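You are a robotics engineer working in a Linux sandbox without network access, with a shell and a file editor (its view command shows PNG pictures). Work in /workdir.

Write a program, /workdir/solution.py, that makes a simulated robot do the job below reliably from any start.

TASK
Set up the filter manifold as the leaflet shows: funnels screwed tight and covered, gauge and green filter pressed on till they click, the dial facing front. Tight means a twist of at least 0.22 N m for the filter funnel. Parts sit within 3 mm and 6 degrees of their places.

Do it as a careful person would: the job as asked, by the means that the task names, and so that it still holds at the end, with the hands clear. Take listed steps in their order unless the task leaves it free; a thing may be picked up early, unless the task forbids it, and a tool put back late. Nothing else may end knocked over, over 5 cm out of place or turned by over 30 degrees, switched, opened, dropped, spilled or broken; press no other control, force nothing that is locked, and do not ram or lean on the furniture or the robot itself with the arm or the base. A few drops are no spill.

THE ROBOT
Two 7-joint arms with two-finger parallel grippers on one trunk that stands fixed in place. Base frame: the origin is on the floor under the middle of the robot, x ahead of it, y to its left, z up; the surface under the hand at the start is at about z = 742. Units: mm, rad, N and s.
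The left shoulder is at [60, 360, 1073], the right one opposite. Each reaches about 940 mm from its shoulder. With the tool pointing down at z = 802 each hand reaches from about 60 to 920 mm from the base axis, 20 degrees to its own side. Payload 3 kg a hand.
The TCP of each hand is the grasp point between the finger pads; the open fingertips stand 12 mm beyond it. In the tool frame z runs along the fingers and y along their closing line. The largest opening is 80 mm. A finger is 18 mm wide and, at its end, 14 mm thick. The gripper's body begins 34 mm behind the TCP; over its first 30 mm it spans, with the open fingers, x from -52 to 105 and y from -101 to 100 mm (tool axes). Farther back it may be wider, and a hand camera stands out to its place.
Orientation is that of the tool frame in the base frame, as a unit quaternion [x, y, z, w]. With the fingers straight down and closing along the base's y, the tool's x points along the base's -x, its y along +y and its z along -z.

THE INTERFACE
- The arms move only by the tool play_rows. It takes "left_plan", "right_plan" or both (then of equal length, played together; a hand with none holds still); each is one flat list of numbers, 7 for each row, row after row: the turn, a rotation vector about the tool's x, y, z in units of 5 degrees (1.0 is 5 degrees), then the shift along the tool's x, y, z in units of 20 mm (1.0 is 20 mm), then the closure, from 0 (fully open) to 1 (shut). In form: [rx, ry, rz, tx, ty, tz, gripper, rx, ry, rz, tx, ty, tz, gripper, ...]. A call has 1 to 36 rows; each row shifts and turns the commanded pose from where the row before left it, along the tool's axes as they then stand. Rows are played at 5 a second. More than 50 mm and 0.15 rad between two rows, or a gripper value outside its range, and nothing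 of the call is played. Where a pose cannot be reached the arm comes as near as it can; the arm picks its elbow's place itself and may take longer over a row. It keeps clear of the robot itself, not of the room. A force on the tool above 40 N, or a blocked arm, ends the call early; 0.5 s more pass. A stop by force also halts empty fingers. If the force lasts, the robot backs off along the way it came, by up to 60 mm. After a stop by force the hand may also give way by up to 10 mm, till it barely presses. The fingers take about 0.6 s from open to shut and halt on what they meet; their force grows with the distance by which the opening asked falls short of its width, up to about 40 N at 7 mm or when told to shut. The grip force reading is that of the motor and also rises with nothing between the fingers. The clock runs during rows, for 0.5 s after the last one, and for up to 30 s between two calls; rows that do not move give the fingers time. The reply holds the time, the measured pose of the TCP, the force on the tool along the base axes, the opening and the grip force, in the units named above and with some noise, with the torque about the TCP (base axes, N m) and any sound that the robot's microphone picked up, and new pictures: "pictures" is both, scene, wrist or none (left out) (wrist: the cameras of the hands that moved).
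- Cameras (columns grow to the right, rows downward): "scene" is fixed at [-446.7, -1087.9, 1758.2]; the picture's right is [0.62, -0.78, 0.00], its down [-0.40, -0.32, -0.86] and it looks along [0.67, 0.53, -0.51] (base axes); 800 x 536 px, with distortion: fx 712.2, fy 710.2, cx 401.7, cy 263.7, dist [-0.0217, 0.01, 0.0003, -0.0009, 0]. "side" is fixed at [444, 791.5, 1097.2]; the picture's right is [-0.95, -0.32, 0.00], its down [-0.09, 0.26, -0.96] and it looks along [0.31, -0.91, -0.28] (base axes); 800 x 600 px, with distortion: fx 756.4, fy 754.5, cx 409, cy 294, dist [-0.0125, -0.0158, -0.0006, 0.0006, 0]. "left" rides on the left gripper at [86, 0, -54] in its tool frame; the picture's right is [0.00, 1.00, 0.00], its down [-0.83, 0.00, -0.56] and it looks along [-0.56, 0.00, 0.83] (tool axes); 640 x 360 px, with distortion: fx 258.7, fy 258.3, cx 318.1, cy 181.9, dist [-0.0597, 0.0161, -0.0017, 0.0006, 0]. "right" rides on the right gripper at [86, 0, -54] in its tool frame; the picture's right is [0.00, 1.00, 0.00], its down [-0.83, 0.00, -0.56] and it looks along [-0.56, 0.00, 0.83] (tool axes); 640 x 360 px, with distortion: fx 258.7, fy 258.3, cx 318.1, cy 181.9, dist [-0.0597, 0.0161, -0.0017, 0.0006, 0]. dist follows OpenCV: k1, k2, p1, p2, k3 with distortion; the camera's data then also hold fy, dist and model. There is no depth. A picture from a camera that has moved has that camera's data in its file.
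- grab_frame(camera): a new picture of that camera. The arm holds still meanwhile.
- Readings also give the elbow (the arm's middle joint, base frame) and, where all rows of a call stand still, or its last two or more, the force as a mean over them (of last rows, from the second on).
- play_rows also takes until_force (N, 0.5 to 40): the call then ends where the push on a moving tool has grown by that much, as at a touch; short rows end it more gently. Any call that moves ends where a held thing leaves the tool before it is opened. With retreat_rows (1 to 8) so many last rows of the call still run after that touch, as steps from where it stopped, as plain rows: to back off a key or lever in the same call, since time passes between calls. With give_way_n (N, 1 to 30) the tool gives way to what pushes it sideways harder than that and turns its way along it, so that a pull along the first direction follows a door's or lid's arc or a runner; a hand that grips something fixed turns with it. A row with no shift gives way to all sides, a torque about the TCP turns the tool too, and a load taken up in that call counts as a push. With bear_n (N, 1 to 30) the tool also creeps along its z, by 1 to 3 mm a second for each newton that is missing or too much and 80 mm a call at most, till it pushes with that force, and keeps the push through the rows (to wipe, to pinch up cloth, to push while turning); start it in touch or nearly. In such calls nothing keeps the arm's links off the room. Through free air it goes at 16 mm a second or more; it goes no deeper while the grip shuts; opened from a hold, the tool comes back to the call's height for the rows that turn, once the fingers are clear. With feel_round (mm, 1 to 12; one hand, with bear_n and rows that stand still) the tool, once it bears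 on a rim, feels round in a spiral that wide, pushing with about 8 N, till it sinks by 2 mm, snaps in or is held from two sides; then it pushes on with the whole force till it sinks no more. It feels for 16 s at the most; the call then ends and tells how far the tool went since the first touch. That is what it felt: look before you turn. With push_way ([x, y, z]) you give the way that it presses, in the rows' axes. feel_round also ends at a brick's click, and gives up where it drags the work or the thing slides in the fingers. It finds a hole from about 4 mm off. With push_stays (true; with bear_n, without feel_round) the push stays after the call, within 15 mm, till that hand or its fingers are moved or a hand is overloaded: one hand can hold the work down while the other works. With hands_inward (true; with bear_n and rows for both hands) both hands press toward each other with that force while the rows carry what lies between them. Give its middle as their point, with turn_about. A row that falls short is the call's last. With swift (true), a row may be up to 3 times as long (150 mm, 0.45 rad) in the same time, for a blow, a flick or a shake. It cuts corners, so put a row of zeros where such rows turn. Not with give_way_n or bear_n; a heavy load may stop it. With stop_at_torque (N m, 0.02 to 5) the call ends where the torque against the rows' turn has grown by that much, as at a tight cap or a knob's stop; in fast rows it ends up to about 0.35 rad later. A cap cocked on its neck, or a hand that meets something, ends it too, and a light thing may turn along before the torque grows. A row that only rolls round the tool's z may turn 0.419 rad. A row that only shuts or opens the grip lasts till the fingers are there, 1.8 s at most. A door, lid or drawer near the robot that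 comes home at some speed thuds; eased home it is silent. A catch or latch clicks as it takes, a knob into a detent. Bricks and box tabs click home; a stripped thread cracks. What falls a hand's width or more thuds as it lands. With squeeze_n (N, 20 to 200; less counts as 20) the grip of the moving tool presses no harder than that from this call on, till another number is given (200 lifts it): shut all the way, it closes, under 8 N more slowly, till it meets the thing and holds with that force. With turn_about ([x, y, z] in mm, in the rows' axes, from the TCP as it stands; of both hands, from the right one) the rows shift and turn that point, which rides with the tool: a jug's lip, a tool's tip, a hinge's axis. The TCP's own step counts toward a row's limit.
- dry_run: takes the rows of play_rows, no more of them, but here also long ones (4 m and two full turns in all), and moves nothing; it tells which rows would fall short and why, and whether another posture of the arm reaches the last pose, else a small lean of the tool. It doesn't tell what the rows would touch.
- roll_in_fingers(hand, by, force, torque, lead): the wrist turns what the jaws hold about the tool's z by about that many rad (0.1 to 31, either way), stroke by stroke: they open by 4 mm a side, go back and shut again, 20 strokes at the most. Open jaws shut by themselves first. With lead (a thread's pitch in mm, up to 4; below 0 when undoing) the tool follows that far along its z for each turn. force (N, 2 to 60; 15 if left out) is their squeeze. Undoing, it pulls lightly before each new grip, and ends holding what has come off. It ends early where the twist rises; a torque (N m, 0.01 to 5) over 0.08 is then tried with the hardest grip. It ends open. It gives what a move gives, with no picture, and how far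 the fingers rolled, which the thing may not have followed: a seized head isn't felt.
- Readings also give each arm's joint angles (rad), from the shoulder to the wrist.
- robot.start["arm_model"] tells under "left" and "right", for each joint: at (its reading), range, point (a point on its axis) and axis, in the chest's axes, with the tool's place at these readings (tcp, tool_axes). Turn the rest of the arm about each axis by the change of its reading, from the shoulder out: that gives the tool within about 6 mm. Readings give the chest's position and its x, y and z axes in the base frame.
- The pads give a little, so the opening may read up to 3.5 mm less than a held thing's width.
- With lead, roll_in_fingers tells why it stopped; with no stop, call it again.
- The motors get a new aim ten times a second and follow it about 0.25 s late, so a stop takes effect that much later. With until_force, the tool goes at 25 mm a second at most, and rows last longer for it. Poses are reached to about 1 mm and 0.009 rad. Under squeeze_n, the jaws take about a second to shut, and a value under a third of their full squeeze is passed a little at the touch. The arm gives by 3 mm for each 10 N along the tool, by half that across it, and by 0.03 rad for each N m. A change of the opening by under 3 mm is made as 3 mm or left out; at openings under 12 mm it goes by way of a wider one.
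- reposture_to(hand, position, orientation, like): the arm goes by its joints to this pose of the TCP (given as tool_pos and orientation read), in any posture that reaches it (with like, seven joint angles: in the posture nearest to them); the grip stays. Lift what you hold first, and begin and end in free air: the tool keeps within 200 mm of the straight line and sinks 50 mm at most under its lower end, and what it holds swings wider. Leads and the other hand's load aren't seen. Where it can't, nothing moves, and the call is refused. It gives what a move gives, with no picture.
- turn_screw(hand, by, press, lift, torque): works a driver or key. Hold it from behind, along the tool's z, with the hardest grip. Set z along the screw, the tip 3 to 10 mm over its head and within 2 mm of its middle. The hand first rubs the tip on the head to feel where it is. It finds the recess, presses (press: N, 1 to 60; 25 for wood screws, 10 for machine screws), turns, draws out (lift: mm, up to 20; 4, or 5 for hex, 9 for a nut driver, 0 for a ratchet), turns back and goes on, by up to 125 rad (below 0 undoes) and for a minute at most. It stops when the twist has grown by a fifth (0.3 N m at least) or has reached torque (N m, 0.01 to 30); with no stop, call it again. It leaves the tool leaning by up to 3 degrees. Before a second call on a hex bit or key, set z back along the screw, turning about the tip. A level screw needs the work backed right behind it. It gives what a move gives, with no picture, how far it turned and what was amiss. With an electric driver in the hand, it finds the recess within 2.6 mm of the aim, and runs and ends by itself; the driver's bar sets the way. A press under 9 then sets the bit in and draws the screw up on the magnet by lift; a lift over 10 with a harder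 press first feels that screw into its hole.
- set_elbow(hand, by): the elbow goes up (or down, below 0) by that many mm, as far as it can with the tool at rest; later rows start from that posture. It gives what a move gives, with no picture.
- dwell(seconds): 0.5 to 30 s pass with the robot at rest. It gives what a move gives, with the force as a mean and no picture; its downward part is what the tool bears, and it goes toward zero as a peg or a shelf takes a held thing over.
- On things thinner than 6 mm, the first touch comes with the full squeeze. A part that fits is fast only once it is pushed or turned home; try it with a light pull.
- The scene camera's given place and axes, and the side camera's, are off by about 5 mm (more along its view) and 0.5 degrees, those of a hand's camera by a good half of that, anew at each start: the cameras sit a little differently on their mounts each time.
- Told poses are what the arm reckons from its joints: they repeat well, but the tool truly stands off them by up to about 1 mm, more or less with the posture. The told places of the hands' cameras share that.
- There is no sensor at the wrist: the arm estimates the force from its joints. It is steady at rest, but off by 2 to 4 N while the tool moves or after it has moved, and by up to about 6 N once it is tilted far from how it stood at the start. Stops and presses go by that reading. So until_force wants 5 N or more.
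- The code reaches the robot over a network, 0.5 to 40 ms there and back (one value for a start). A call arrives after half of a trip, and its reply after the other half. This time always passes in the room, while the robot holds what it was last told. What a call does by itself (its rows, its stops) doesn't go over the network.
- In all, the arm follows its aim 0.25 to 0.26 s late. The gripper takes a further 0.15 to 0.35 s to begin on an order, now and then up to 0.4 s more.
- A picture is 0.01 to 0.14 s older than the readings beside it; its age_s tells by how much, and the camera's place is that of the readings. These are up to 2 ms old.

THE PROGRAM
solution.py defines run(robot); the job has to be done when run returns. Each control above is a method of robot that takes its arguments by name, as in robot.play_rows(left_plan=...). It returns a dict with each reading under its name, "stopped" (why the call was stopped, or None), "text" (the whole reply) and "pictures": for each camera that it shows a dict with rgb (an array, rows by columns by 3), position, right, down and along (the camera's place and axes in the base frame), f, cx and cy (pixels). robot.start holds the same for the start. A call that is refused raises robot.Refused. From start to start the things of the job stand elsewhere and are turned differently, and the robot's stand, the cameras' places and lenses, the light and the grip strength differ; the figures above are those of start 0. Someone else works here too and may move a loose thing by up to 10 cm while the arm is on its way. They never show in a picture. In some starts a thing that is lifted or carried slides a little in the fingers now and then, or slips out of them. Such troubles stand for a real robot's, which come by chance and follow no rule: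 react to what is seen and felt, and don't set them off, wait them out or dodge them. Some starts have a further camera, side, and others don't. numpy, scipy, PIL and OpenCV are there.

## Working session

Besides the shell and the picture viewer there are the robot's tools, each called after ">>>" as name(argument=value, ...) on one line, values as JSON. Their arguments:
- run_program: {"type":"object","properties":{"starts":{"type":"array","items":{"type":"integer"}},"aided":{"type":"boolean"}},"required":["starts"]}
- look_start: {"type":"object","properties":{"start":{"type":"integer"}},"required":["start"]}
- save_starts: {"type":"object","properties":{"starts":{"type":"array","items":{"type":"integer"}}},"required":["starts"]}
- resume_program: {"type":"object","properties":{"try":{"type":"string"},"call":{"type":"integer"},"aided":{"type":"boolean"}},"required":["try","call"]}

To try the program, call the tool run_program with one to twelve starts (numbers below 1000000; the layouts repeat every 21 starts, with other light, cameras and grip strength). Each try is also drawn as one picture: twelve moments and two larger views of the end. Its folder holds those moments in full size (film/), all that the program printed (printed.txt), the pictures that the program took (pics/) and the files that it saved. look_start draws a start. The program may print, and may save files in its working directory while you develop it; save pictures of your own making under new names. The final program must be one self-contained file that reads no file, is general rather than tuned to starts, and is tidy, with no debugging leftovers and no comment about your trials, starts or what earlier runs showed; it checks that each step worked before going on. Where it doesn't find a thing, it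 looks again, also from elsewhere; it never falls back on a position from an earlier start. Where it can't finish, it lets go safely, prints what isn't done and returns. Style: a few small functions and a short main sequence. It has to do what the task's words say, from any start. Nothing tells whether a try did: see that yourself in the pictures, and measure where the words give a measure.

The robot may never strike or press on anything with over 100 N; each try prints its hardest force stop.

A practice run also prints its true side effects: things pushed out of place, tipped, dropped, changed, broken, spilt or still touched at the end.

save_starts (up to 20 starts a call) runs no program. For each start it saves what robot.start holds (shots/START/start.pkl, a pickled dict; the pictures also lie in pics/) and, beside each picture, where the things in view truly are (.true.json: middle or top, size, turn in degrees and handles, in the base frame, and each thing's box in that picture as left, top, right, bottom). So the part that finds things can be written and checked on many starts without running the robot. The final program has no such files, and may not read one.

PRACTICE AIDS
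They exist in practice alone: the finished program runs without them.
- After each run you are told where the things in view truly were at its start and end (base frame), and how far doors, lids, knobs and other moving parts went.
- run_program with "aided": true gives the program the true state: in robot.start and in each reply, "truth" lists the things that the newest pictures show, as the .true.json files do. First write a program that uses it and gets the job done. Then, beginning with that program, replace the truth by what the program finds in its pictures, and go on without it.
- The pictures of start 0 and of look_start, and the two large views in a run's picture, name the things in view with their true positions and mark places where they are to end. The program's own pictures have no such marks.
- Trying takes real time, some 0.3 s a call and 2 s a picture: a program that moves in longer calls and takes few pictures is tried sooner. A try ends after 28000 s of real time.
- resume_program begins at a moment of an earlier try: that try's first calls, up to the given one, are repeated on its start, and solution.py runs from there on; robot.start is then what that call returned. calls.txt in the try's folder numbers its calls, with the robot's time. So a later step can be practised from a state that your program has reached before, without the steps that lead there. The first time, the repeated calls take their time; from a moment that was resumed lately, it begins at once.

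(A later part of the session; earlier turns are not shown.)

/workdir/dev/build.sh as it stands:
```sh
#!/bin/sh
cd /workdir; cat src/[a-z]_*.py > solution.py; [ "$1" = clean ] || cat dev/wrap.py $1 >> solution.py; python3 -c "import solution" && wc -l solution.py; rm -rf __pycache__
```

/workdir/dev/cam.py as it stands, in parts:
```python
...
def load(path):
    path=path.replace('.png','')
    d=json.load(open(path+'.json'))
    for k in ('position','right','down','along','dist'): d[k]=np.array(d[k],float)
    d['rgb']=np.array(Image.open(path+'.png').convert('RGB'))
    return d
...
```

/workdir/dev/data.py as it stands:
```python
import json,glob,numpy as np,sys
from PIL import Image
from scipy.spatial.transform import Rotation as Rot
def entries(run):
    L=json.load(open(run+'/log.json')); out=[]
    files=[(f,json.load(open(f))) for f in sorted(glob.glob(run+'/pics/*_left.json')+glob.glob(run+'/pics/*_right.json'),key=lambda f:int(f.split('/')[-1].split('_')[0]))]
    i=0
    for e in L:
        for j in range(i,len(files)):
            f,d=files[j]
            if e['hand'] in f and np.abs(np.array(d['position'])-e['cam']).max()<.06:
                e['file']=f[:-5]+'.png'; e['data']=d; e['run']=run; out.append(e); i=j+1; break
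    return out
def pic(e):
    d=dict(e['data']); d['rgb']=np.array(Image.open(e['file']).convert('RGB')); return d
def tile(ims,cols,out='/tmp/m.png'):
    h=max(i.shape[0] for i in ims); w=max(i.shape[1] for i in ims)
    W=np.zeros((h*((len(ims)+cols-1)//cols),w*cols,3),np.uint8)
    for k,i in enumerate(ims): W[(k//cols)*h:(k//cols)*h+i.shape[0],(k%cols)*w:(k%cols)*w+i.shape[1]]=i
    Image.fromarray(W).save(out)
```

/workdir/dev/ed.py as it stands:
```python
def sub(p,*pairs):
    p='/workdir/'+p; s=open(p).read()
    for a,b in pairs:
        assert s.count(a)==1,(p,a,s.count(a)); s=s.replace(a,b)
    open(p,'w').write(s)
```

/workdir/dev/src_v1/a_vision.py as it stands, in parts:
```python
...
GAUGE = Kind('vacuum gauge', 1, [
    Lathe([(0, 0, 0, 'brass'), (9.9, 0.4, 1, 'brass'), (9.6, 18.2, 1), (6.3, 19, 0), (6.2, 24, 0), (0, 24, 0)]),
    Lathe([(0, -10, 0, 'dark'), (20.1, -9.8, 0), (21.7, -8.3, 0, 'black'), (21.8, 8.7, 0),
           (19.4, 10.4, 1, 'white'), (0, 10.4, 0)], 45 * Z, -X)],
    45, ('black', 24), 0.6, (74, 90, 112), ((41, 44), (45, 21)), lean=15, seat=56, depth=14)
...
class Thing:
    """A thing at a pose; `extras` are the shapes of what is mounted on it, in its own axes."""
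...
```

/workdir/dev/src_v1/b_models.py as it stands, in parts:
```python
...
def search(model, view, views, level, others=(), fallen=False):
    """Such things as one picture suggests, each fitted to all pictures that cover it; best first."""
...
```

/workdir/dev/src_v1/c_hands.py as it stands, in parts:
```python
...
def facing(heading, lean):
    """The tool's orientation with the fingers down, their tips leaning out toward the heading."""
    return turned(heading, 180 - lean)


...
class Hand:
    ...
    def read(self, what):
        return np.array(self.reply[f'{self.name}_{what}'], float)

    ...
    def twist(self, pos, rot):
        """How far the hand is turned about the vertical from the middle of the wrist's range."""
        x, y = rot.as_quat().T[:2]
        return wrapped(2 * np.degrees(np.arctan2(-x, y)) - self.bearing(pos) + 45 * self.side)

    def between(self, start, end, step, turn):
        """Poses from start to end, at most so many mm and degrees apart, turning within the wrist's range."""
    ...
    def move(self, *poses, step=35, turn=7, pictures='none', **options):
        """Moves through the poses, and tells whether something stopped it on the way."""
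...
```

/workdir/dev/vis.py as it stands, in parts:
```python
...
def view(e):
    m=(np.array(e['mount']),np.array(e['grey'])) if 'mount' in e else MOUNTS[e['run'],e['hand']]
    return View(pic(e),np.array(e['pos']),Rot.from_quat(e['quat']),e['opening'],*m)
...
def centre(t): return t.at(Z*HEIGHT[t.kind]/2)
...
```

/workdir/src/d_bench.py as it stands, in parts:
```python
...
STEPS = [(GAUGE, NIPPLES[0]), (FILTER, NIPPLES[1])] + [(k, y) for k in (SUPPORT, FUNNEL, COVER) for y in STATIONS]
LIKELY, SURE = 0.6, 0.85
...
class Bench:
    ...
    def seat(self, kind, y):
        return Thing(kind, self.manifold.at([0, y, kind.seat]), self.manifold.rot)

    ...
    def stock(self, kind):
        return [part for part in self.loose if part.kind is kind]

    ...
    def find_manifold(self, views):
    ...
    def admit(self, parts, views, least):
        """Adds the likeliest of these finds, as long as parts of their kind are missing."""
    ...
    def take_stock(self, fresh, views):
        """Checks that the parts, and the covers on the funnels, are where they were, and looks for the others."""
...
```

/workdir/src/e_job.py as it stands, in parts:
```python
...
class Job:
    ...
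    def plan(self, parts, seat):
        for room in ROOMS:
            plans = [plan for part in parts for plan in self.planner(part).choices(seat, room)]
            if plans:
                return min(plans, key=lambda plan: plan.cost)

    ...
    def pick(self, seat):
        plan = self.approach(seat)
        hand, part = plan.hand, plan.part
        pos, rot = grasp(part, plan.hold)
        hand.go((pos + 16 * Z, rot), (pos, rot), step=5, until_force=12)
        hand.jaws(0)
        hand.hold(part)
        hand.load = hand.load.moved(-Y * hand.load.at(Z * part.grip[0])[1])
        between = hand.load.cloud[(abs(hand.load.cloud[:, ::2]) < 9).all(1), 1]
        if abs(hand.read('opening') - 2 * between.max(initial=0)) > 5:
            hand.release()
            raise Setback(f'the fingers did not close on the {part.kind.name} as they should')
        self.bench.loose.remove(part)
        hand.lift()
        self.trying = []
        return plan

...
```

```bash
cat /tmp/bash_jobs.1000/6077f61812d6/stdout /tmp/bash_jobs.1000/6077f61812d6/stderr; ps aux --sort=-%cpu | head -6 | cut -c1-200; uptime; cd /workdir; grep -n "for spin in" src/a_vision.py
```

```text
Traceback (most recent call last):
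  File "<stdin>", line 2, in <module>
  File "<string>", line 4, in sub
AssertionError: ('/workdir/src/a_vision.py', '[0, 180] if tilt <= 90 else [90, -90])', 0)
USER       PID %CPU %MEM    VSZ   RSS TTY      STAT START   TIME COMMAND
root         1  0.4  0.3  66624 14132 ?        S<Ll Jan03   4:37 /process_api --firecracker-init --addr 0.0.0.0:2024 --max-ws-buffer-size 32768 --block-local-connections --log-vsock-port 5002 --contro
root      9006  0.2  0.0      0     0 ?        I    15:43   0:10 [kdamond.0]
root        43  0.0  0.0      0     0 ?        SN   Jan03   0:14 [khugepaged]
 16:44:16 up 18:05,  0 users,  load average: 1.01, 0.93, 0.83
```

```bash
kill -- -$(cat /tmp/bash_jobs.1000/6077f61812d6/pid); cd /workdir; grep -n "spin" src/*.py; sed -n '/^def attitudes/,/^def clash/p' src/b_models.py
```

```text
src/a_vision.py:31:def turned(yaw, tilt=0, spin=0):
src/a_vision.py:32:    return Rot.from_euler('ZYZ', np.stack(np.broadcast_arrays(yaw, tilt, spin), -1), degrees=True)
src/b_models.py:69:    return [turned(yaw, tilt, spin) for tilt in (0, *kind.rests * fallen)
src/b_models.py:70:            for spin in ([0] if kind is not GAUGE or not tilt else [0, 180] if tilt <= 90 else [90, -90])
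def attitudes(model, fallen):
    kind = model.kind
    if kind is MANIFOLD:
        return [turned(yaw) * model.rot for yaw in span(20, 2)]
    return [turned(yaw, tilt, spin) for tilt in (0, *kind.rests * fallen)
            for spin in ([0] if kind is not GAUGE or not tilt else [0, 180] if tilt <= 90 else [90, -90])
            for yaw in (range(0, 360, 20) if tilt % 180 or kind is GAUGE else [0])]


def clash(a, b):
```

```bash
cd /workdir && grep -h "cpu" runs/027_start163/trace.txt runs/027_start165/trace.txt | tr '\n' ';'; grep -h "END cpu" runs/027_start16*/trace.txt | tr '\n' ';'; python3 - <<'E'
exec(open('dev/ed.py').read())
sub('src/b_models.py',("[0, 180] if tilt <= 90 else [90, -90])","range(0, 360, 180 if tilt <= 90 else 90))"))
sub('src/e_job.py',("        if abs(hand.read('opening') - 2 * between.max(initial=0)) > 5:\n","        if not -5 < hand.read('opening') - 2 * between.max(initial=0) < 2.5:\n"))
E
python3 dev/t_width.py 2>/dev/null || { cat > dev/t_width.py <<'E'
import glob,re,collections
D=collections.defaultdict(list)
for f in sorted(glob.glob('/workdir/runs/0[12]*/trace.txt')):
    if f[14:17]<'019': continue
    for l in open(f):
        if l.startswith('## refind '): kind=l.split()[2]; tilt=int(re.search(r'tilt (\d+)',l)[1])
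        if ' pick.jaws ' in l: D[kind,tilt//30*30].append(float(re.search(r' o (\S+)',l)[1]))
for k in sorted(D): v=sorted(D[k]); print(k,len(v),v[:2],v[-3:])
E
python3 dev/t_width.py; }
cat > dev/t163b.py <<'E'
exec(open('/workdir/dev/vis.py').read())
import cProfile,pstats
class R: start={}
E=entries('/workdir/runs/027_start163'); job=Job(R); b=job.bench
V=[view(e) for e in E if e['tag']=='sweep']
b.find_manifold(V[:7]); b.take_stock(V[:7],V[:7]); b.laid_out,b.first_views=list(b.loose),V[:7]
b.loose=[p for p in b.loose if p.kind is not GAUGE]
pr=cProfile.Profile(); pr.enable(); t=time.time()
F=search(Thing(GAUGE),V[7],V[7:14],b.table+3,b.things,True); pr.disable()
print([(centre(p),round(p.tilt),round(p.score,2)) for p in F[:3]],time.time()-t,flush=True)
b.admit(F,V[7:14],LIKELY); print([(centre(p),round(p.tilt),round(p.score,2)) for p in b.stock(GAUGE)])
p=job.plan(b.stock(GAUGE),b.seat(*STEPS[0])); print(p and (p.cost,p.hand.name,p.spot))
pstats.Stats(pr).sort_stats('cumtime').print_stats(10)
E
timeout 400 python3 -u dev/t163b.py | cut -c1-170 | grep -v '^$'
```

```text
## done 0 cpu 56;## done 0 cpu 913;## END cpu 913;## done 0 cpu 59;## done 0 cpu 270;## done 0 cpu 775;## done 0 cpu 1374;## done 1 cpu 1434;## done 11 cpu 1454;## END cpu 1454;## END cpu 245;## END cpu 7936;## END cpu 419;## END cpu 913;## END cpu 302;## END cpu 1454;('cover', 0) 147 [16.5, 16.5] [17.2, 17.2, 17.2]
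('cover', 120) 1 [58.3] [58.3]
('cover', 150) 1 [58.2] [58.2]
('cover', 180) 1 [58.8] [58.8]
('filter', 0) 93 [47.9, 48.0] [48.8, 49.0, 49.0]
('filter', 30) 14 [48.2, 48.2] [48.5, 48.6, 48.6]
('filter', 60) 1 [48.7] [48.7]
('filter', 120) 11 [18.4, 18.5] [19.0, 19.0, 19.2]
('funnel', 0) 153 [57.0, 57.0] [58.1, 58.1, 58.1]
('funnel', 60) 11 [56.8, 56.9] [57.6, 57.8, 57.9]
('funnel', 150) 1 [50.9] [50.9]
('gauge', 0) 69 [20.0, 42.8] [43.5, 43.5, 43.9]
('gauge', 60) 19 [20.0, 20.0] [43.6, 43.7, 47.6]
('gauge', 90) 14 [43.0, 43.0] [43.7, 43.7, 44.0]
('support', 0) 232 [38.2, 38.2] [38.9, 38.9, 38.9]
('support', 30) 27 [38.1, 38.2] [38.9, 38.9, 39.0]
('support', 90) 13 [38.3, 38.3] [38.6, 38.6, 38.9]
('support', 150) 8 [13.5, 13.5] [13.7, 13.8, 13.9]
('support', 180) 7 [13.5, 13.5] [13.7, 13.8, 14.8]
[(array([759.59,  24.37, 758.2 ]), 119, np.float64(0.4)), (array([762.13,  21.02, 770.77]), 115, np.float64(0.39)), (array([767.25,  24.84, 744.1 ]), 96, np.float64(0.38)
[]
None
         19862589 function calls in 47.299 seconds
   Ordered by: cumulative time
   List reduced from 206 to 10 due to restriction <10>
   ncalls  tottime  percall  cumtime  percall filename:lineno(function)
        1    0.015    0.015   47.300   47.300 /workdir/src/b_models.py:102(search)
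        1    0.184    0.184   45.477   45.477 /workdir/src/b_models.py:81(guesses)
     8768    3.751    0.000   43.680    0.005 /workdir/src/b_models.py:50(slide)
     8788    0.952    0.000   14.215    0.002 /workdir/src/b_models.py:14(colouring)
     9048    0.201    0.000   12.241    0.001 /workdir/src/a_vision.py:218(edges)
    63439    9.615    0.000   10.457    0.000 /workdir/src/a_vision.py:283(project)
     8868    0.386    0.000    8.746    0.001 /workdir/src/a_vision.py:223(faces)
    18096    2.980    0.000    7.771    0.000 /workdir/src/a_vision.py:55(edges)
    18444    0.120    0.000    7.679    0.000 /workdir/src/a_vision.py:215(hides)
    38460    2.918    0.000    7.272    0.000 /workdir/src/a_vision.py:90(hides)
```

```bash
cd /workdir && cat > dev/t163b.py <<'E'
exec(open('/workdir/dev/vis.py').read())
class R: start={}
E=entries('/workdir/runs/027_start163'); job=Job(R); b=job.bench
V=[view(e) for e in E if e['tag']=='sweep']
b.find_manifold(V[:7]); b.take_stock(V[:7],V[:7]); b.laid_out,b.first_views=list(b.loose),V[:7]
b.loose=[p for p in b.loose if p.kind is not GAUGE]
def work(i):
    W=V[7:i//7*7+7]; b.loose=[p for p in b.loose if p.kind is not GAUGE]
    F=search(Thing(GAUGE),V[i],W,b.table+3,b.things,True); b.admit(F,W,LIKELY)
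    p=job.plan(b.stock(GAUGE),b.seat(*STEPS[0]))
    return i,[(round(p.tilt),round(float(p.score),2)) for p in F[:2]],[(centre(p),round(p.tilt),round(float(p.score),2)) for p in b.stock(GAUGE)],p and (round(p.cost),p.hand.name,p.spot)
with Pool(2) as P:
    for o in P.imap(work,[8,13,14,15,20,21,22,27]): print(o,flush=True)
E
timeout 560 python3 -u dev/t163b.py | cut -c1-200
```

```text
(8, [(108, 0.25), (113, 0.25)], [], None)
(13, [(120, 0.41), (87, 0.3)], [], None)
(14, [(97, 0.41), (122, 0.33)], [], None)
(15, [(132, 0.43), (120, 0.31)], [(array([755.41,  22.57, 766.37]), 131, 0.75)], None)
(20, [(95, 0.44), (126, 0.36)], [], None)
(21, [(130, 0.65), (104, 0.36)], [(array([755.44,  22.59, 766.31]), 131, 0.75)], None)
(22, [(8, 0.26), (4, 0.25)], [], None)
(27, [(1, 0.15), (3, 0.12)], [], None)
```

```bash
cd /workdir && dev/build.sh clean && diff dev/final_v1.py solution.py; awk 'length>120' solution.py; cp solution.py dev/final_v2.py
```

```text
1221 solution.py
450c450
<             for spin in ([0] if kind is not GAUGE or not tilt else [0, 180] if tilt <= 90 else [90, -90])
---
>             for spin in ([0] if kind is not GAUGE or not tilt else range(0, 360, 180 if tilt <= 90 else 90))
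729,732c729,733
<     def lane(self, pos, y):
<         """Places that lead to a seat over the bare bench, so that nothing is carried along over the manifold."""
<         x0, y0, _ = self.manifold.rot.inv().apply(pos - self.manifold.pos)
<         return self.manifold.at([[-LANE, np.clip(y0, -200, 200), 0]] * int(x0 > -LANE) + [[-LANE, y, 0]])
---
>     def lane(self, pos, *stops):
>         """Places that lead out in front of the manifold and along it, so that nothing is carried along over it."""
>         x, y, _ = self.manifold.rot.inv().apply(pos - self.manifold.pos)
>         entry = [np.clip(y, -200, 200)] if x > -LANE else []
>         return [self.manifold.at([-LANE, stop, 0]) for stop in (*entry, *stops)]
881,882c882,885
<         """A bare place in front of the manifold that both hands reach."""
<         spots = self.bench.manifold.at(grid((-185, -210, -160), span(120, 15), [0]))
---
>         """A bare place that both hands reach: far from the bench's edge, unless the part needs room to be turned."""
>         manifold = self.bench.manifold
>         gap = 125 if self.part and self.part.matches(replace(self.part, rot=manifold.rot), np.inf, 15) else 185
>         spots = manifold.at(grid(span(25, 25) - gap, span(120, 15), [0]))
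884c887
<         wanted = np.clip(self.bench.manifold.pos + [-185, 30, 0], [0, -130, 0], [np.inf, 0, np.inf])
---
>         wanted = np.clip(manifold.pos + [-gap, 30, 0], [0, -120, 0], [np.inf, 0, np.inf])
1122c1125
<         if abs(hand.read('opening') - 2 * between.max(initial=0)) > 5:
---
>         if not -5 < hand.read('opening') - 2 * between.max(initial=0) < 2.5:
1136c1139
<         hand.go(*self.planner().route(hand, home() + 20 * Z, rot), step=30)
---
>         hand.go(*self.planner().route(hand, home() + 20 * Z, rot, self.bench.lane(hand.pos)), step=30)
```

>>> run_program(starts=[300,301,302,303,304,305,306,307,308,309,310], aided=false)

```text
start 300: the program ran to its end; ended at 1546 s after 652 calls; force stops 0; side effects: none; picture: runs/028_start300/film.png
truly, at the start (base frame, mm): membrane support middle [612.0, 303.0, 754.0], turned -86.0 degrees; funnel cover middle [652.0, -439.0, 754.0], turned -87.0 degrees; membrane support middle [711.0, 310.0, 754.0], turned -86.0 degrees; funnel cover middle [752.0, -434.0, 754.0], turned -87.0 degrees; membrane support middle [811.0, 318.0, 754.0], turned -86.0 degrees; funnel cover middle [852.0, -430.0, 754.0], turned -87.0 degrees; filter funnel middle [647.0, -329.0, 780.0], turned -87.0 degrees; filter funnel middle [747.0, -324.0, 780.0], turned -87.0 degrees; filter funnel middle [847.0, -320.0, 780.0], turned -87.0 degrees; vacuum gauge middle [655.0, 201.0, 773.0], turned -86.0 degrees; pump guard filter middle [784.0, 211.0, 764.0], turned -86.0 degrees; green plug middle [577.0, 439.0, 743.0], turned 2.0 degrees; white plug middle [612.0, 440.0, 743.0], turned 2.0 degrees; red plug middle [645.0, 441.0, 743.0], turned 2.0 degrees; yellow plug middle [676.0, 442.0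, 743.0], turned 2.0 degrees; blue plug middle [711.0, 444.0, 743.0], turned 2.0 degrees
truly, at the end (base frame, mm): membrane support middle [803.0, 15.0, 823.0], turned -126.0 degrees; funnel cover middle [803.0, -148.0, 903.0], turned 177.0 degrees; membrane support middle [803.0, -149.0, 823.0], turned -137.0 degrees; funnel cover middle [804.0, -66.0, 903.0], turned -123.0 degrees; membrane support middle [803.0, -67.0, 823.0], turned -111.0 degrees; funnel cover middle [804.0, 14.0, 903.0], turned -14.0 degrees; filter funnel middle [803.0, -149.0, 856.0], turned 101.0 degrees; filter funnel middle [804.0, 15.0, 856.0], turned -26.0 degrees; filter funnel middle [803.0, -67.0, 856.0], turned -30.0 degrees; vacuum gauge middle [804.0, 85.0, 826.0], turned -91.0 degrees; pump guard filter middle [802.0, -219.0, 816.0], turned -56.0 degrees; red plug middle [645.0, 441.0, 743.0], turned 2.0 degrees; white plug middle [612.0, 440.0, 743.0], turned 2.0 degrees; yellow plug middle [676.0, 442.0, 743.0], turned 2.0 degrees; green plug middle [577.0, 439.0, 743.0], turned 2.0 degrees; bench fermenter middle [747.0, 608.0, 818.0], turned -88.0 degrees
Looking again: the filter funnel slipped out of the fingers.
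Looking again: the filter funnel slipped out of the fingers.
Looking again: the filter funnel is not where it was.
Looking again: the right hand did not get to [ 652. -440.  837.].
Looking again: the right hand did not get to [ 751. -435.  836.].
Looking again: the right hand did not get to [ 851. -432.  834.].
Looking again: the right hand did not get to [ 751. -435.  836.].
Looking again: the right hand did not get to [ 851. -431.  835.].
Looking again: the right hand did not get to [ 651. -439.  837.].
Looking again: the right hand did not get to [ 651. -438.  837.].
Looking again: the right hand did not get to [ 751. -434.  837.].
Looking again: the funnel cover slipped out of the fingers.

start 301: the program ran to its end; ended at 993 s after 369 calls; force stops 0; side effects: none; picture: runs/028_start301/film.png
truly, at the start (base frame, mm): membrane support middle [651.0, 259.0, 759.0], turned -96.0 degrees; funnel cover middle [648.0, -498.0, 759.0], turned -93.0 degrees; membrane support middle [750.0, 248.0, 759.0], turned -96.0 degrees; funnel cover middle [748.0, -502.0, 759.0], turned -93.0 degrees; membrane support middle [849.0, 237.0, 759.0], turned -96.0 degrees; funnel cover middle [848.0, -507.0, 759.0], turned -93.0 degrees; filter funnel middle [653.0, -388.0, 785.0], turned -93.0 degrees; filter funnel middle [753.0, -392.0, 785.0], turned -93.0 degrees; filter funnel middle [853.0, -397.0, 785.0], turned -93.0 degrees; vacuum gauge middle [674.0, 151.0, 778.0], turned -96.0 degrees; pump guard filter middle [803.0, 136.0, 769.0], turned -96.0 degrees; funnel tray middle [751.0, -447.0, 748.0], turned -93.0 degrees; green plug middle [632.0, 384.0, 748.0], turned -3.0 degrees; filter manifold middle [825.0, -135.0, 786.0], turned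 -93.0 degrees; white plug middle [667.0, 382.0, 748.0], turned -3.0 degrees; red plug middle [700.0, 381.0, 748.0], turned -3.0 degrees
truly, at the end (base frame, mm): membrane support middle [832.0, -55.0, 828.0], turned -113.0 degrees; funnel cover middle [824.0, -136.0, 908.0], turned -77.0 degrees; membrane support middle [823.0, -136.0, 828.0], turned -108.0 degrees; funnel cover middle [815.0, -218.0, 908.0], turned -71.0 degrees; membrane support middle [816.0, -218.0, 828.0], turned -122.0 degrees; funnel cover middle [832.0, -54.0, 908.0], turned -70.0 degrees; filter funnel middle [832.0, -55.0, 861.0], turned -36.0 degrees; filter funnel middle [824.0, -136.0, 861.0], turned -8.0 degrees; filter funnel middle [816.0, -218.0, 861.0], turned 30.0 degrees; vacuum gauge middle [838.0, 15.0, 830.0], turned -96.0 degrees; pump guard filter middle [809.0, -287.0, 821.0], turned -84.0 degrees; green plug middle [632.0, 384.0, 748.0], turned -3.0 degrees; white plug middle [667.0, 382.0, 748.0], turned -3.0 degrees; bench fermenter middle [815.0, 539.0, 823.0], turned -93.0 degrees; red plug middle [700.0, 381.0, 748.0], turned -3.0 degrees; yellow plug middle [731.0, 380.0, 748.0], turned -3.0 degrees
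Looking again: the membrane support slipped out of the fingers.
Looking again: the funnel cover slipped out of the fingers.

start 302: the program ran to its end; ended at 897 s after 346 calls; force stops 0; side effects: none; picture: runs/028_start302/film.png
truly, at the start (base frame, mm): membrane support middle [651.0, 292.0, 768.0], turned -90.0 degrees; funnel cover middle [646.0, -462.0, 768.0], turned -89.0 degrees; membrane support middle [751.0, 292.0, 768.0], turned -90.0 degrees; funnel cover middle [746.0, -461.0, 768.0], turned -89.0 degrees; membrane support middle [851.0, 293.0, 768.0], turned -90.0 degrees; funnel cover middle [846.0, -459.0, 768.0], turned -89.0 degrees; filter funnel middle [644.0, -352.0, 794.0], turned -89.0 degrees; filter funnel middle [744.0, -351.0, 794.0], turned -89.0 degrees; filter funnel middle [844.0, -349.0, 794.0], turned -89.0 degrees; vacuum gauge middle [687.0, 187.0, 787.0], turned -90.0 degrees; pump guard filter middle [817.0, 188.0, 778.0], turned -90.0 degrees; funnel tray middle [745.0, -406.0, 757.0], turned -89.0 degrees; filter manifold middle [824.0, -86.0, 795.0], turned -88.0 degrees; green plug middle [592.0, 418.0, 757.0], turned 2.0 degrees; white plug middle [627.0, 419.0, 757.0], turned 2.0 degrees; membrane tray middle [751.0, 237.0, 760.0], turned -90.0 degrees
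truly, at the end (base frame, mm): membrane support middle [819.0, -5.0, 837.0], turned -138.0 degrees; funnel cover middle [819.0, -5.0, 917.0], turned -62.0 degrees; membrane support middle [821.0, -87.0, 837.0], turned -102.0 degrees; funnel cover middle [824.0, -169.0, 917.0], turned -68.0 degrees; membrane support middle [824.0, -168.0, 837.0], turned -133.0 degrees; funnel cover middle [823.0, -87.0, 917.0], turned -72.0 degrees; filter funnel middle [819.0, -5.0, 870.0], turned -29.0 degrees; filter funnel middle [822.0, -87.0, 870.0], turned -4.0 degrees; filter funnel middle [825.0, -169.0, 870.0], turned -18.0 degrees; vacuum gauge middle [816.0, 65.0, 839.0], turned -88.0 degrees; pump guard filter middle [827.0, -239.0, 830.0], turned -45.0 degrees; white plug middle [627.0, 419.0, 757.0], turned 2.0 degrees; red plug middle [660.0, 420.0, 757.0], turned 2.0 degrees; bench fermenter middle [763.0, 586.0, 832.0], turned -88.0 degrees; yellow plug middle [691.0, 421.0, 757.0], turned 2.0 degrees; green plug middle [592.0, 418.0, 757.0], turned 2.0 degrees
Looking again: the funnel cover slipped out of the fingers.

start 303: the program ran to its end; ended at 958 s after 358 calls; force stops 0; side effects: none; picture: runs/028_start303/film.png
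truly, at the start (base frame, mm): membrane support middle [662.0, 272.0, 755.0], turned -92.0 degrees; funnel cover middle [645.0, -480.0, 756.0], turned -91.0 degrees; membrane support middle [762.0, 269.0, 755.0], turned -92.0 degrees; funnel cover middle [745.0, -482.0, 756.0], turned -91.0 degrees; membrane support middle [862.0, 265.0, 755.0], turned -92.0 degrees; funnel cover middle [845.0, -484.0, 756.0], turned -91.0 degrees; filter funnel middle [648.0, -370.0, 781.0], turned -91.0 degrees; filter funnel middle [748.0, -372.0, 781.0], turned -91.0 degrees; filter funnel middle [848.0, -374.0, 781.0], turned -91.0 degrees; vacuum gauge middle [693.0, 166.0, 775.0], turned -92.0 degrees; pump guard filter middle [823.0, 162.0, 765.0], turned -92.0 degrees; green plug middle [608.0, 401.0, 745.0], turned -1.0 degrees; white plug middle [643.0, 400.0, 745.0], turned -1.0 degrees; red plug middle [676.0, 399.0, 745.0], turned -1.0 degrees; yellow plug middle [707.0, 399.0, 745.0], turned -1.0 degrees; filter manifold middle [813.0, -114.0, 782.0], turned -91.0 degrees
truly, at the end (base frame, mm): membrane support middle [814.0, -34.0, 824.0], turned -89.0 degrees; funnel cover middle [813.0, -115.0, 905.0], turned -77.0 degrees; membrane support middle [811.0, -116.0, 824.0], turned -93.0 degrees; funnel cover middle [815.0, -33.0, 905.0], turned -68.0 degrees; membrane support middle [810.0, -197.0, 824.0], turned -14.0 degrees; funnel cover middle [811.0, -198.0, 905.0], turned -78.0 degrees; filter funnel middle [814.0, -33.0, 857.0], turned -36.0 degrees; filter funnel middle [812.0, -115.0, 857.0], turned 4.0 degrees; filter funnel middle [810.0, -197.0, 857.0], turned 28.0 degrees; vacuum gauge middle [816.0, 37.0, 827.0], turned -92.0 degrees; pump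 guard filter middle [808.0, -267.0, 817.0], turned -48.0 degrees; white plug middle [643.0, 400.0, 745.0], turned -1.0 degrees; bench fermenter middle [787.0, 560.0, 820.0], turned -91.0 degrees; green plug middle [608.0, 401.0, 745.0], turned -1.0 degrees; red plug middle [676.0, 399.0, 745.0], turned -1.0 degrees; yellow plug middle [707.0, 399.0, 745.0], turned -1.0 degrees
Looking again: the membrane support is not where it was.

start 304: the program ran to its end; ended at 865 s after 323 calls; force stops 0; side effects: none; picture: runs/028_start304/film.png
truly, at the start (base frame, mm): membrane support middle [663.0, 245.0, 751.0], turned -97.0 degrees; funnel cover middle [597.0, -506.0, 751.0], turned -96.0 degrees; membrane support middle [763.0, 233.0, 751.0], turned -97.0 degrees; funnel cover middle [696.0, -517.0, 751.0], turned -96.0 degrees; membrane support middle [862.0, 220.0, 751.0], turned -97.0 degrees; funnel cover middle [796.0, -528.0, 751.0], turned -96.0 degrees; filter funnel middle [609.0, -397.0, 777.0], turned -96.0 degrees; filter funnel middle [709.0, -408.0, 777.0], turned -96.0 degrees; filter funnel middle [808.0, -419.0, 777.0], turned -96.0 degrees; vacuum gauge middle [685.0, 137.0, 770.0], turned -97.0 degrees; pump guard filter middle [814.0, 120.0, 761.0], turned -97.0 degrees; filter manifold middle [803.0, -155.0, 778.0], turned -95.0 degrees; green plug middle [633.0, 373.0, 740.0], turned -5.0 degrees; white plug middle [669.0, 369.0, 740.0], turned -5.0 degrees; membrane tray middle [756.0, 178.0, 743.0], turned -97.0 degrees; red plug middle [701.0, 366.0, 740.0], turned -5.0 degrees
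truly, at the end (base frame, mm): membrane support middle [803.0, -153.0, 820.0], turned -99.0 degrees; funnel cover middle [795.0, -234.0, 900.0], turned -83.0 degrees; membrane support middle [813.0, -72.0, 820.0], turned -98.0 degrees; funnel cover middle [805.0, -153.0, 900.0], turned -83.0 degrees; membrane support middle [794.0, -234.0, 820.0], turned -119.0 degrees; funnel cover middle [814.0, -71.0, 900.0], turned -78.0 degrees; filter funnel middle [813.0, -71.0, 853.0], turned -39.0 degrees; filter funnel middle [804.0, -153.0, 853.0], turned -1.0 degrees; filter funnel middle [794.0, -234.0, 853.0], turned 10.0 degrees; vacuum gauge middle [821.0, -2.0, 822.0], turned -97.0 degrees; pump guard filter middle [786.0, -304.0, 813.0], turned -68.0 degrees; funnel tray middle [703.0, -463.0, 740.0], turned -96.0 degrees; green plug middle [633.0, 373.0, 740.0], turned -5.0 degrees; white plug middle [669.0, 369.0, 740.0], turned -5.0 degrees; bench fermenter middle [823.0, 519.0, 815.0], turned -95.0 degrees; red plug middle [701.0, 366.0, 740.0], turned -5.0 degrees

start 305: the program ran to its end; ended at 931 s after 336 calls; force stops 0; side effects: none; picture: runs/028_start305/film.png
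truly, at the start (base frame, mm): membrane support middle [648.0, 280.0, 765.0], turned -94.0 degrees; funnel cover middle [630.0, -480.0, 765.0], turned -91.0 degrees; membrane support middle [747.0, 272.0, 765.0], turned -94.0 degrees; funnel cover middle [730.0, -481.0, 765.0], turned -91.0 degrees; membrane support middle [847.0, 265.0, 765.0], turned -94.0 degrees; funnel cover middle [830.0, -483.0, 765.0], turned -91.0 degrees; filter funnel middle [632.0, -370.0, 791.0], turned -91.0 degrees; filter funnel middle [732.0, -371.0, 791.0], turned -91.0 degrees; filter funnel middle [832.0, -373.0, 791.0], turned -91.0 degrees; vacuum gauge middle [675.0, 172.0, 784.0], turned -94.0 degrees; pump guard filter middle [805.0, 163.0, 775.0], turned -94.0 degrees; green plug middle [610.0, 404.0, 754.0], turned -1.0 degrees; white plug middle [646.0, 403.0, 754.0], turned -1.0 degrees; red plug middle [679.0, 402.0, 754.0], turned -1.0 degrees; yellow plug middle [709.0, 401.0, 754.0], turned -1.0 degrees; blue plug middle [745.0, 400.0, 754.0], turned -1.0 degrees
truly, at the end (base frame, mm): membrane support middle [816.0, -31.0, 834.0], turned -87.0 degrees; funnel cover middle [817.0, -31.0, 914.0], turned -73.0 degrees; membrane support middle [809.0, -195.0, 834.0], turned 158.0 degrees; funnel cover middle [813.0, -113.0, 914.0], turned -79.0 degrees; membrane support middle [812.0, -113.0, 834.0], turned -41.0 degrees; funnel cover middle [810.0, -194.0, 914.0], turned -78.0 degrees; filter funnel middle [816.0, -30.0, 867.0], turned -30.0 degrees; filter funnel middle [813.0, -112.0, 867.0], turned -2.0 degrees; filter funnel middle [809.0, -194.0, 867.0], turned -21.0 degrees; vacuum gauge middle [819.0, 39.0, 836.0], turned -93.0 degrees; pump guard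 filter middle [806.0, -264.0, 827.0], turned -66.0 degrees; white plug middle [646.0, 403.0, 754.0], turned -1.0 degrees; green plug middle [610.0, 404.0, 754.0], turned -1.0 degrees; red plug middle [679.0, 402.0, 754.0], turned -1.0 degrees; bench fermenter middle [791.0, 562.0, 829.0], turned -91.0 degrees; yellow plug middle [709.0, 401.0, 754.0], turned -1.0 degrees
Looking again: the membrane support is not where it was.

start 306: the program ran to its end; ended at 858 s after 323 calls; force stops 0; side effects: none; picture: runs/028_start306/film.png
truly, at the start (base frame, mm): membrane support middle [634.0, 321.0, 761.0], turned -92.0 degrees; funnel cover middle [659.0, -435.0, 761.0], turned -88.0 degrees; membrane support middle [734.0, 318.0, 761.0], turned -92.0 degrees; funnel cover middle [759.0, -432.0, 761.0], turned -88.0 degrees; membrane support middle [834.0, 314.0, 761.0], turned -92.0 degrees; funnel cover middle [859.0, -429.0, 761.0], turned -88.0 degrees; filter funnel middle [656.0, -325.0, 787.0], turned -88.0 degrees; filter funnel middle [756.0, -322.0, 787.0], turned -88.0 degrees; filter funnel middle [856.0, -319.0, 787.0], turned -88.0 degrees; vacuum gauge middle [665.0, 215.0, 780.0], turned -92.0 degrees; pump guard filter middle [795.0, 211.0, 771.0], turned -92.0 degrees; membrane tray middle [732.0, 263.0, 753.0], turned -92.0 degrees; filter manifold middle [809.0, -61.0, 788.0], turned -88.0 degrees; white plug middle [614.0, 444.0, 750.0], turned 2.0 degrees; green plug middle [578.0, 443.0, 750.0], turned 2.0 degrees; red plug middle [647.0, 445.0, 750.0], turned 2.0 degrees
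truly, at the end (base frame, mm): membrane support middle [808.0, 20.0, 830.0], turned -136.0 degrees; funnel cover middle [808.0, 21.0, 910.0], turned -62.0 degrees; membrane support middle [810.0, -143.0, 830.0], turned -121.0 degrees; funnel cover middle [809.0, -61.0, 910.0], turned -72.0 degrees; membrane support middle [808.0, -61.0, 830.0], turned -112.0 degrees; funnel cover middle [812.0, -143.0, 910.0], turned -82.0 degrees; filter funnel middle [807.0, 21.0, 863.0], turned -25.0 degrees; filter funnel middle [809.0, -61.0, 863.0], turned 0.0 degrees; filter funnel middle [810.0, -143.0, 863.0], turned 32.0 degrees; vacuum gauge middle [806.0, 91.0, 832.0], turned -89.0 degrees; pump guard filter middle [812.0, -213.0, 823.0], turned -61.0 degrees; red plug middle [647.0, 445.0, 750.0], turned 2.0 degrees; white plug middle [614.0, 444.0, 750.0], turned 2.0 degrees; yellow plug middle [677.0, 446.0, 750.0], turned 2.0 degrees; green plug middle [578.0, 443.0, 750.0], turned 2.0 degrees; blue plug middle [713.0, 447.0, 750.0], turned 2.0 degrees

start 307: the program ran to its end; ended at 1018 s after 374 calls; force stops 0; side effects: none; picture: runs/028_start307/film.png
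truly, at the start (base frame, mm): membrane support middle [629.0, 275.0, 751.0], turned -90.0 degrees; funnel cover middle [650.0, -466.0, 751.0], turned -89.0 degrees; membrane support middle [729.0, 276.0, 751.0], turned -90.0 degrees; funnel cover middle [750.0, -464.0, 751.0], turned -89.0 degrees; membrane support middle [829.0, 276.0, 751.0], turned -90.0 degrees; funnel cover middle [850.0, -461.0, 751.0], turned -89.0 degrees; filter funnel middle [647.0, -356.0, 777.0], turned -89.0 degrees; filter funnel middle [747.0, -354.0, 777.0], turned -89.0 degrees; filter funnel middle [847.0, -351.0, 777.0], turned -89.0 degrees; vacuum gauge middle [665.0, 170.0, 770.0], turned -90.0 degrees; pump guard filter middle [795.0, 171.0, 761.0], turned -90.0 degrees; membrane tray middle [730.0, 221.0, 743.0], turned -90.0 degrees; green plug middle [596.0, 414.0, 740.0], turned 1.0 degrees; white plug middle [631.0, 415.0, 740.0], turned 1.0 degrees; red plug middle [664.0, 415.0, 740.0], turned 1.0 degrees; filter manifold middle [819.0, -93.0, 778.0], turned -89.0 degrees
truly, at the end (base frame, mm): membrane support middle [821.0, -11.0, 820.0], turned -144.0 degrees; funnel cover middle [821.0, -11.0, 900.0], turned -64.0 degrees; membrane support middle [821.0, -93.0, 820.0], turned -147.0 degrees; funnel cover middle [819.0, -94.0, 900.0], turned -62.0 degrees; membrane support middle [819.0, -175.0, 820.0], turned -134.0 degrees; funnel cover middle [820.0, -175.0, 900.0], turned -78.0 degrees; filter funnel middle [820.0, -11.0, 853.0], turned -27.0 degrees; filter funnel middle [820.0, -93.0, 853.0], turned 0.0 degrees; filter funnel middle [820.0, -175.0, 853.0], turned -2.0 degrees; vacuum gauge middle [821.0, 59.0, 822.0], turned -90.0 degrees; pump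 guard filter middle [820.0, -245.0, 813.0], turned -60.0 degrees; white plug middle [631.0, 415.0, 740.0], turned 1.0 degrees; red plug middle [664.0, 415.0, 740.0], turned 1.0 degrees; bench fermenter middle [769.0, 580.0, 815.0], turned -89.0 degrees; green plug middle [596.0, 414.0, 740.0], turned 1.0 degrees; yellow plug middle [695.0, 416.0, 740.0], turned 1.0 degrees
Looking again: the membrane support is not where it was.
Looking again: the membrane support slipped out of the fingers.
Looking again: the funnel cover slipped out of the fingers.

start 308: the program ran to its end; ended at 852 s after 327 calls; force stops 0; side effects: none; picture: runs/028_start308/film.png
truly, at the start (base frame, mm): membrane support middle [658.0, 236.0, 766.0], turned -93.0 degrees; funnel cover middle [591.0, -501.0, 766.0], turned -94.0 degrees; membrane support middle [757.0, 231.0, 766.0], turned -93.0 degrees; funnel cover middle [691.0, -507.0, 766.0], turned -94.0 degrees; membrane support middle [857.0, 225.0, 766.0], turned -93.0 degrees; funnel cover middle [791.0, -514.0, 766.0], turned -94.0 degrees; filter funnel middle [598.0, -391.0, 792.0], turned -94.0 degrees; filter funnel middle [698.0, -398.0, 792.0], turned -94.0 degrees; filter funnel middle [798.0, -404.0, 792.0], turned -94.0 degrees; vacuum gauge middle [687.0, 130.0, 785.0], turned -93.0 degrees; pump guard filter middle [817.0, 122.0, 776.0], turned -93.0 degrees; membrane tray middle [754.0, 176.0, 758.0], turned -93.0 degrees; white plug middle [659.0, 379.0, 755.0], turned -3.0 degrees; red plug middle [692.0, 377.0, 755.0], turned -3.0 degrees; green plug middle [624.0, 381.0, 755.0], turned -3.0 degrees; yellow plug middle [723.0, 375.0, 755.0], turned -3.0 degrees
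truly, at the end (base frame, mm): membrane support middle [810.0, -141.0, 835.0], turned -108.0 degrees; funnel cover middle [805.0, -222.0, 915.0], turned -82.0 degrees; membrane support middle [815.0, -59.0, 835.0], turned -87.0 degrees; funnel cover middle [811.0, -140.0, 915.0], turned -82.0 degrees; membrane support middle [805.0, -222.0, 835.0], turned -128.0 degrees; funnel cover middle [817.0, -59.0, 915.0], turned -78.0 degrees; filter funnel middle [816.0, -59.0, 868.0], turned -34.0 degrees; filter funnel middle [810.0, -141.0, 868.0], turned 6.0 degrees; filter funnel middle [805.0, -222.0, 868.0], turned -5.0 degrees; vacuum gauge middle [820.0, 11.0, 837.0], turned -93.0 degrees; pump guard filter middle [800.0, -292.0, 828.0], turned -57.0 degrees; bench fermenter middle [809.0, 534.0, 830.0], turned -93.0 degrees; green plug middle [624.0, 381.0, 755.0], turned -3.0 degrees; funnel tray middle [695.0, -453.0, 755.0], turned -94.0 degrees; white plug middle [659.0, 379.0, 755.0], turned -3.0 degrees; red plug middle [692.0, 377.0, 755.0], turned -3.0 degrees

start 309: the program ran to its end; ended at 854 s after 338 calls; force stops 0; side effects: none; picture: runs/028_start309/film.png
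truly, at the start (base frame, mm): membrane support middle [647.0, 302.0, 754.0], turned -88.0 degrees; funnel cover middle [669.0, -455.0, 754.0], turned -88.0 degrees; membrane support middle [747.0, 306.0, 754.0], turned -88.0 degrees; funnel cover middle [769.0, -451.0, 754.0], turned -88.0 degrees; membrane support middle [847.0, 310.0, 754.0], turned -88.0 degrees; funnel cover middle [869.0, -448.0, 754.0], turned -88.0 degrees; filter funnel middle [665.0, -345.0, 780.0], turned -88.0 degrees; filter funnel middle [765.0, -341.0, 780.0], turned -88.0 degrees; filter funnel middle [865.0, -338.0, 780.0], turned -88.0 degrees; vacuum gauge middle [686.0, 199.0, 773.0], turned -88.0 degrees; pump guard filter middle [816.0, 204.0, 764.0], turned -88.0 degrees; filter manifold middle [833.0, -72.0, 781.0], turned -87.0 degrees; membrane tray middle [749.0, 251.0, 746.0], turned -88.0 degrees; white plug middle [625.0, 428.0, 743.0], turned 3.0 degrees; red plug middle [658.0, 430.0, 743.0], turned 3.0 degrees; green plug middle [590.0, 426.0, 743.0], turned 3.0 degrees
truly, at the end (base frame, mm): membrane support middle [828.0, 9.0, 823.0], turned -145.0 degrees; funnel cover middle [829.0, 8.0, 903.0], turned -60.0 degrees; membrane support middle [834.0, -155.0, 823.0], turned -100.0 degrees; funnel cover middle [832.0, -74.0, 903.0], turned -71.0 degrees; membrane support middle [831.0, -74.0, 823.0], turned -90.0 degrees; funnel cover middle [835.0, -156.0, 903.0], turned -76.0 degrees; filter funnel middle [828.0, 9.0, 856.0], turned -29.0 degrees; filter funnel middle [831.0, -73.0, 856.0], turned -12.0 degrees; filter funnel middle [835.0, -155.0, 856.0], turned -21.0 degrees; vacuum gauge middle [826.0, 78.0, 826.0], turned -88.0 degrees; pump guard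 filter middle [837.0, -225.0, 816.0], turned -51.0 degrees; white plug middle [625.0, 428.0, 743.0], turned 3.0 degrees; red plug middle [658.0, 430.0, 743.0], turned 3.0 degrees; yellow plug middle [689.0, 431.0, 743.0], turned 3.0 degrees; green plug middle [590.0, 426.0, 743.0], turned 3.0 degrees; bench fermenter middle [758.0, 598.0, 818.0], turned -87.0 degrees

start 310: the program ran to its end; ended at 886 s after 337 calls; force stops 0; side effects: none; picture: runs/028_start310/film.png
truly, at the start (base frame, mm): membrane support middle [611.0, 296.0, 748.0], turned -93.0 degrees; funnel cover middle [663.0, -459.0, 749.0], turned -89.0 degrees; membrane support middle [711.0, 291.0, 748.0], turned -93.0 degrees; funnel cover middle [763.0, -456.0, 749.0], turned -89.0 degrees; membrane support middle [811.0, 286.0, 748.0], turned -93.0 degrees; funnel cover middle [863.0, -454.0, 749.0], turned -89.0 degrees; filter funnel middle [661.0, -349.0, 774.0], turned -89.0 degrees; filter funnel middle [761.0, -347.0, 774.0], turned -89.0 degrees; filter funnel middle [861.0, -344.0, 774.0], turned -89.0 degrees; vacuum gauge middle [641.0, 189.0, 768.0], turned -93.0 degrees; pump guard filter middle [771.0, 183.0, 758.0], turned -93.0 degrees; green plug middle [588.0, 420.0, 738.0], turned 1.0 degrees; white plug middle [623.0, 421.0, 738.0], turned 1.0 degrees; red plug middle [656.0, 421.0, 738.0], turned 1.0 degrees; membrane tray middle [709.0, 236.0, 741.0], turned -93.0 degrees; filter manifold middle [815.0, -85.0, 775.0], turned -89.0 degrees
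truly, at the end (base frame, mm): membrane support middle [811.0, -5.0, 817.0], turned -132.0 degrees; funnel cover middle [812.0, -5.0, 898.0], turned -68.0 degrees; membrane support middle [812.0, -86.0, 817.0], turned -96.0 degrees; funnel cover middle [813.0, -86.0, 898.0], turned -73.0 degrees; membrane support middle [813.0, -168.0, 817.0], turned -101.0 degrees; funnel cover middle [814.0, -168.0, 898.0], turned -86.0 degrees; filter funnel middle [811.0, -4.0, 850.0], turned -28.0 degrees; filter funnel middle [813.0, -86.0, 850.0], turned 1.0 degrees; filter funnel middle [814.0, -168.0, 850.0], turned 11.0 degrees; vacuum gauge middle [810.0, 66.0, 820.0], turned -89.0 degrees; pump guard filter middle [815.0, -238.0, 810.0], turned -72.0 degrees; red plug middle [656.0, 421.0, 738.0], turned 1.0 degrees; white plug middle [623.0, 421.0, 738.0], turned 1.0 degrees; bench fermenter middle [760.0, 587.0, 813.0], turned -89.0 degrees; yellow plug middle [687.0, 422.0, 738.0], turned 1.0 degrees; green plug middle [588.0, 420.0, 738.0], turned 1.0 degrees
Looking again: the funnel cover slipped out of the fingers.
```

```bash
cd /workdir && python3 - <<'E'
import json,glob
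T=[float(l.split()[1]) for l in open('runs/028_start300/calls.txt') if l[0].isdigit()]
N=[l.split()[3] for l in open('runs/028_start300/calls.txt') if l[0].isdigit()]
print([(i+1,n) for i,n in enumerate(N) if n!='play_rows'])
print(' '.join(f'{i+1}:{T[i]-T[i-1]:.1f}' for i in range(335,420)))
E
cat > solution.py <<'E'
def run(robot):
    print(robot.start['text'][:1500])
E
```

```text
[(135, 'reposture_to'), (154, 'reposture_to'), (575, 'reposture_to'), (606, 'reposture_to')]
336:1.3 337:2.3 338:1.3 339:1.4 340:1.4 341:2.1 342:1.7 343:1.3 344:1.3 345:2.2 346:1.3 347:1.3 348:1.6 349:2.2 350:1.3 351:1.3 352:1.9 353:2.1 354:1.3 355:1.3 356:1.3 357:2.1 358:1.1 359:1.4 360:1.8 361:2.1 362:1.3 363:1.3 364:1.8 365:2.2 366:1.7 367:1.3 368:1.3 369:2.1 370:1.2 371:1.3 372:1.8 373:2.1 374:1.3 375:1.5 376:1.8 377:2.1 378:1.6 379:1.4 380:1.8 381:2.1 382:2.0 383:1.3 384:1.9 385:2.1 386:1.5 387:1.3 388:1.8 389:2.1 390:1.7 391:1.3 392:1.6 393:2.1 394:2.4 395:1.3 396:1.8 397:2.2 398:2.0 399:1.4 400:1.9 401:2.2 402:1.5 403:1.3 404:2.2 405:2.1 406:2.2 407:1.3 408:1.8 409:2.1 410:1.3 411:1.4 412:1.8 413:2.1 414:1.6 415:1.3 416:1.8 417:2.1 418:2.2 419:1.3 420:1.8
```

```bash
cd /workdir && python3 - <<'E'
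import json,glob
T=[float(l.split()[1]) for l in open('runs/028_start300/calls.txt') if l[0].isdigit()]
for a in list(range(290,335,15))+list(range(420,510,15)): print(a+1,' '.join(f'{T[i]-T[i-1]:.1f}' for i in range(a,a+15)))
for f in sorted(glob.glob('/workdir/runs/028_start300/pics/*right.json')):
    d=json.load(open(f)); n=int(f[-14:-11])
    if 250<n<600 and d['position'][2]<1020: print(n,[round(x) for x in d['position']],end=' ')
E
```

```text
291 1.2 3.3 2.1 1.1 1.3 1.8 2.2 2.2 1.5 1.3 2.1 1.7 1.3 1.8 2.2
306 1.3 1.4 1.9 2.1 1.5 1.4 1.8 2.1 1.1 1.3 1.8 2.1 1.8 1.3 1.8
321 2.1 2.2 1.3 1.4 2.1 1.7 1.5 1.3 2.1 1.7 1.5 1.8 2.5 1.6 1.3
421 2.2 1.1 1.4 1.4 2.1 1.7 1.3 1.8 2.1 1.6 1.3 1.8 1.8 1.1 1.3
436 1.8 2.7 1.5 1.3 1.9 1.5 1.6 0.9 1.8 1.6 1.5 0.9 1.8 1.5 1.3
451 1.0 1.8 1.9 1.7 1.0 1.8 1.0 1.1 0.9 2.2 1.0 2.1 1.8 3.7 0.7
466 0.7 0.9 3.3 1.5 1.7 1.9 0.7 1.3 0.7 0.7 0.7 0.8 30.7 0.7 0.9
481 3.1 1.7 1.7 1.9 1.0 0.7 0.7 0.7 0.7 30.7 1.0 3.2 1.6 1.5 1.7
496 0.9 0.8 0.7 0.7 0.7 31.3 0.8 0.9 3.2 1.6 1.5 1.8 1.5 0.7 0.7
267 [761, -372, 895] 268 [759, -368, 850] 272 [823, -161, 958] 274 [822, -162, 934] 327 [575, -313, 836] 328 [574, -310, 791] 
```

```bash
cd /workdir && cat src/[a-z]_*.py > solution.py && cat >> solution.py <<'E'

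def run(robot):
    def say(tag, r):
        print(tag, [x[:260] for x in r['text'].split('\n') if not x.startswith(('left_', 'right_', 'chest', 'clock', 'truth'))], r['right_tool_pos'], r['right_orientation'], r['right_joint angles'], r['right_ft_force'])
    say('start', robot.start)
    h = Job(robot).hands[1]
    print('twist', h.twist(h.pos, h.rot), 'z', h.rot.apply(Z).round(2))
    h.move((h.pos + 40 * Z, h.rot)); say('up', h.reply)
    h.move((np.array([640, -460, 1036.]), facing(0, 0)), step=40); say('park', h.reply)
E
```

```text
(no output)
```

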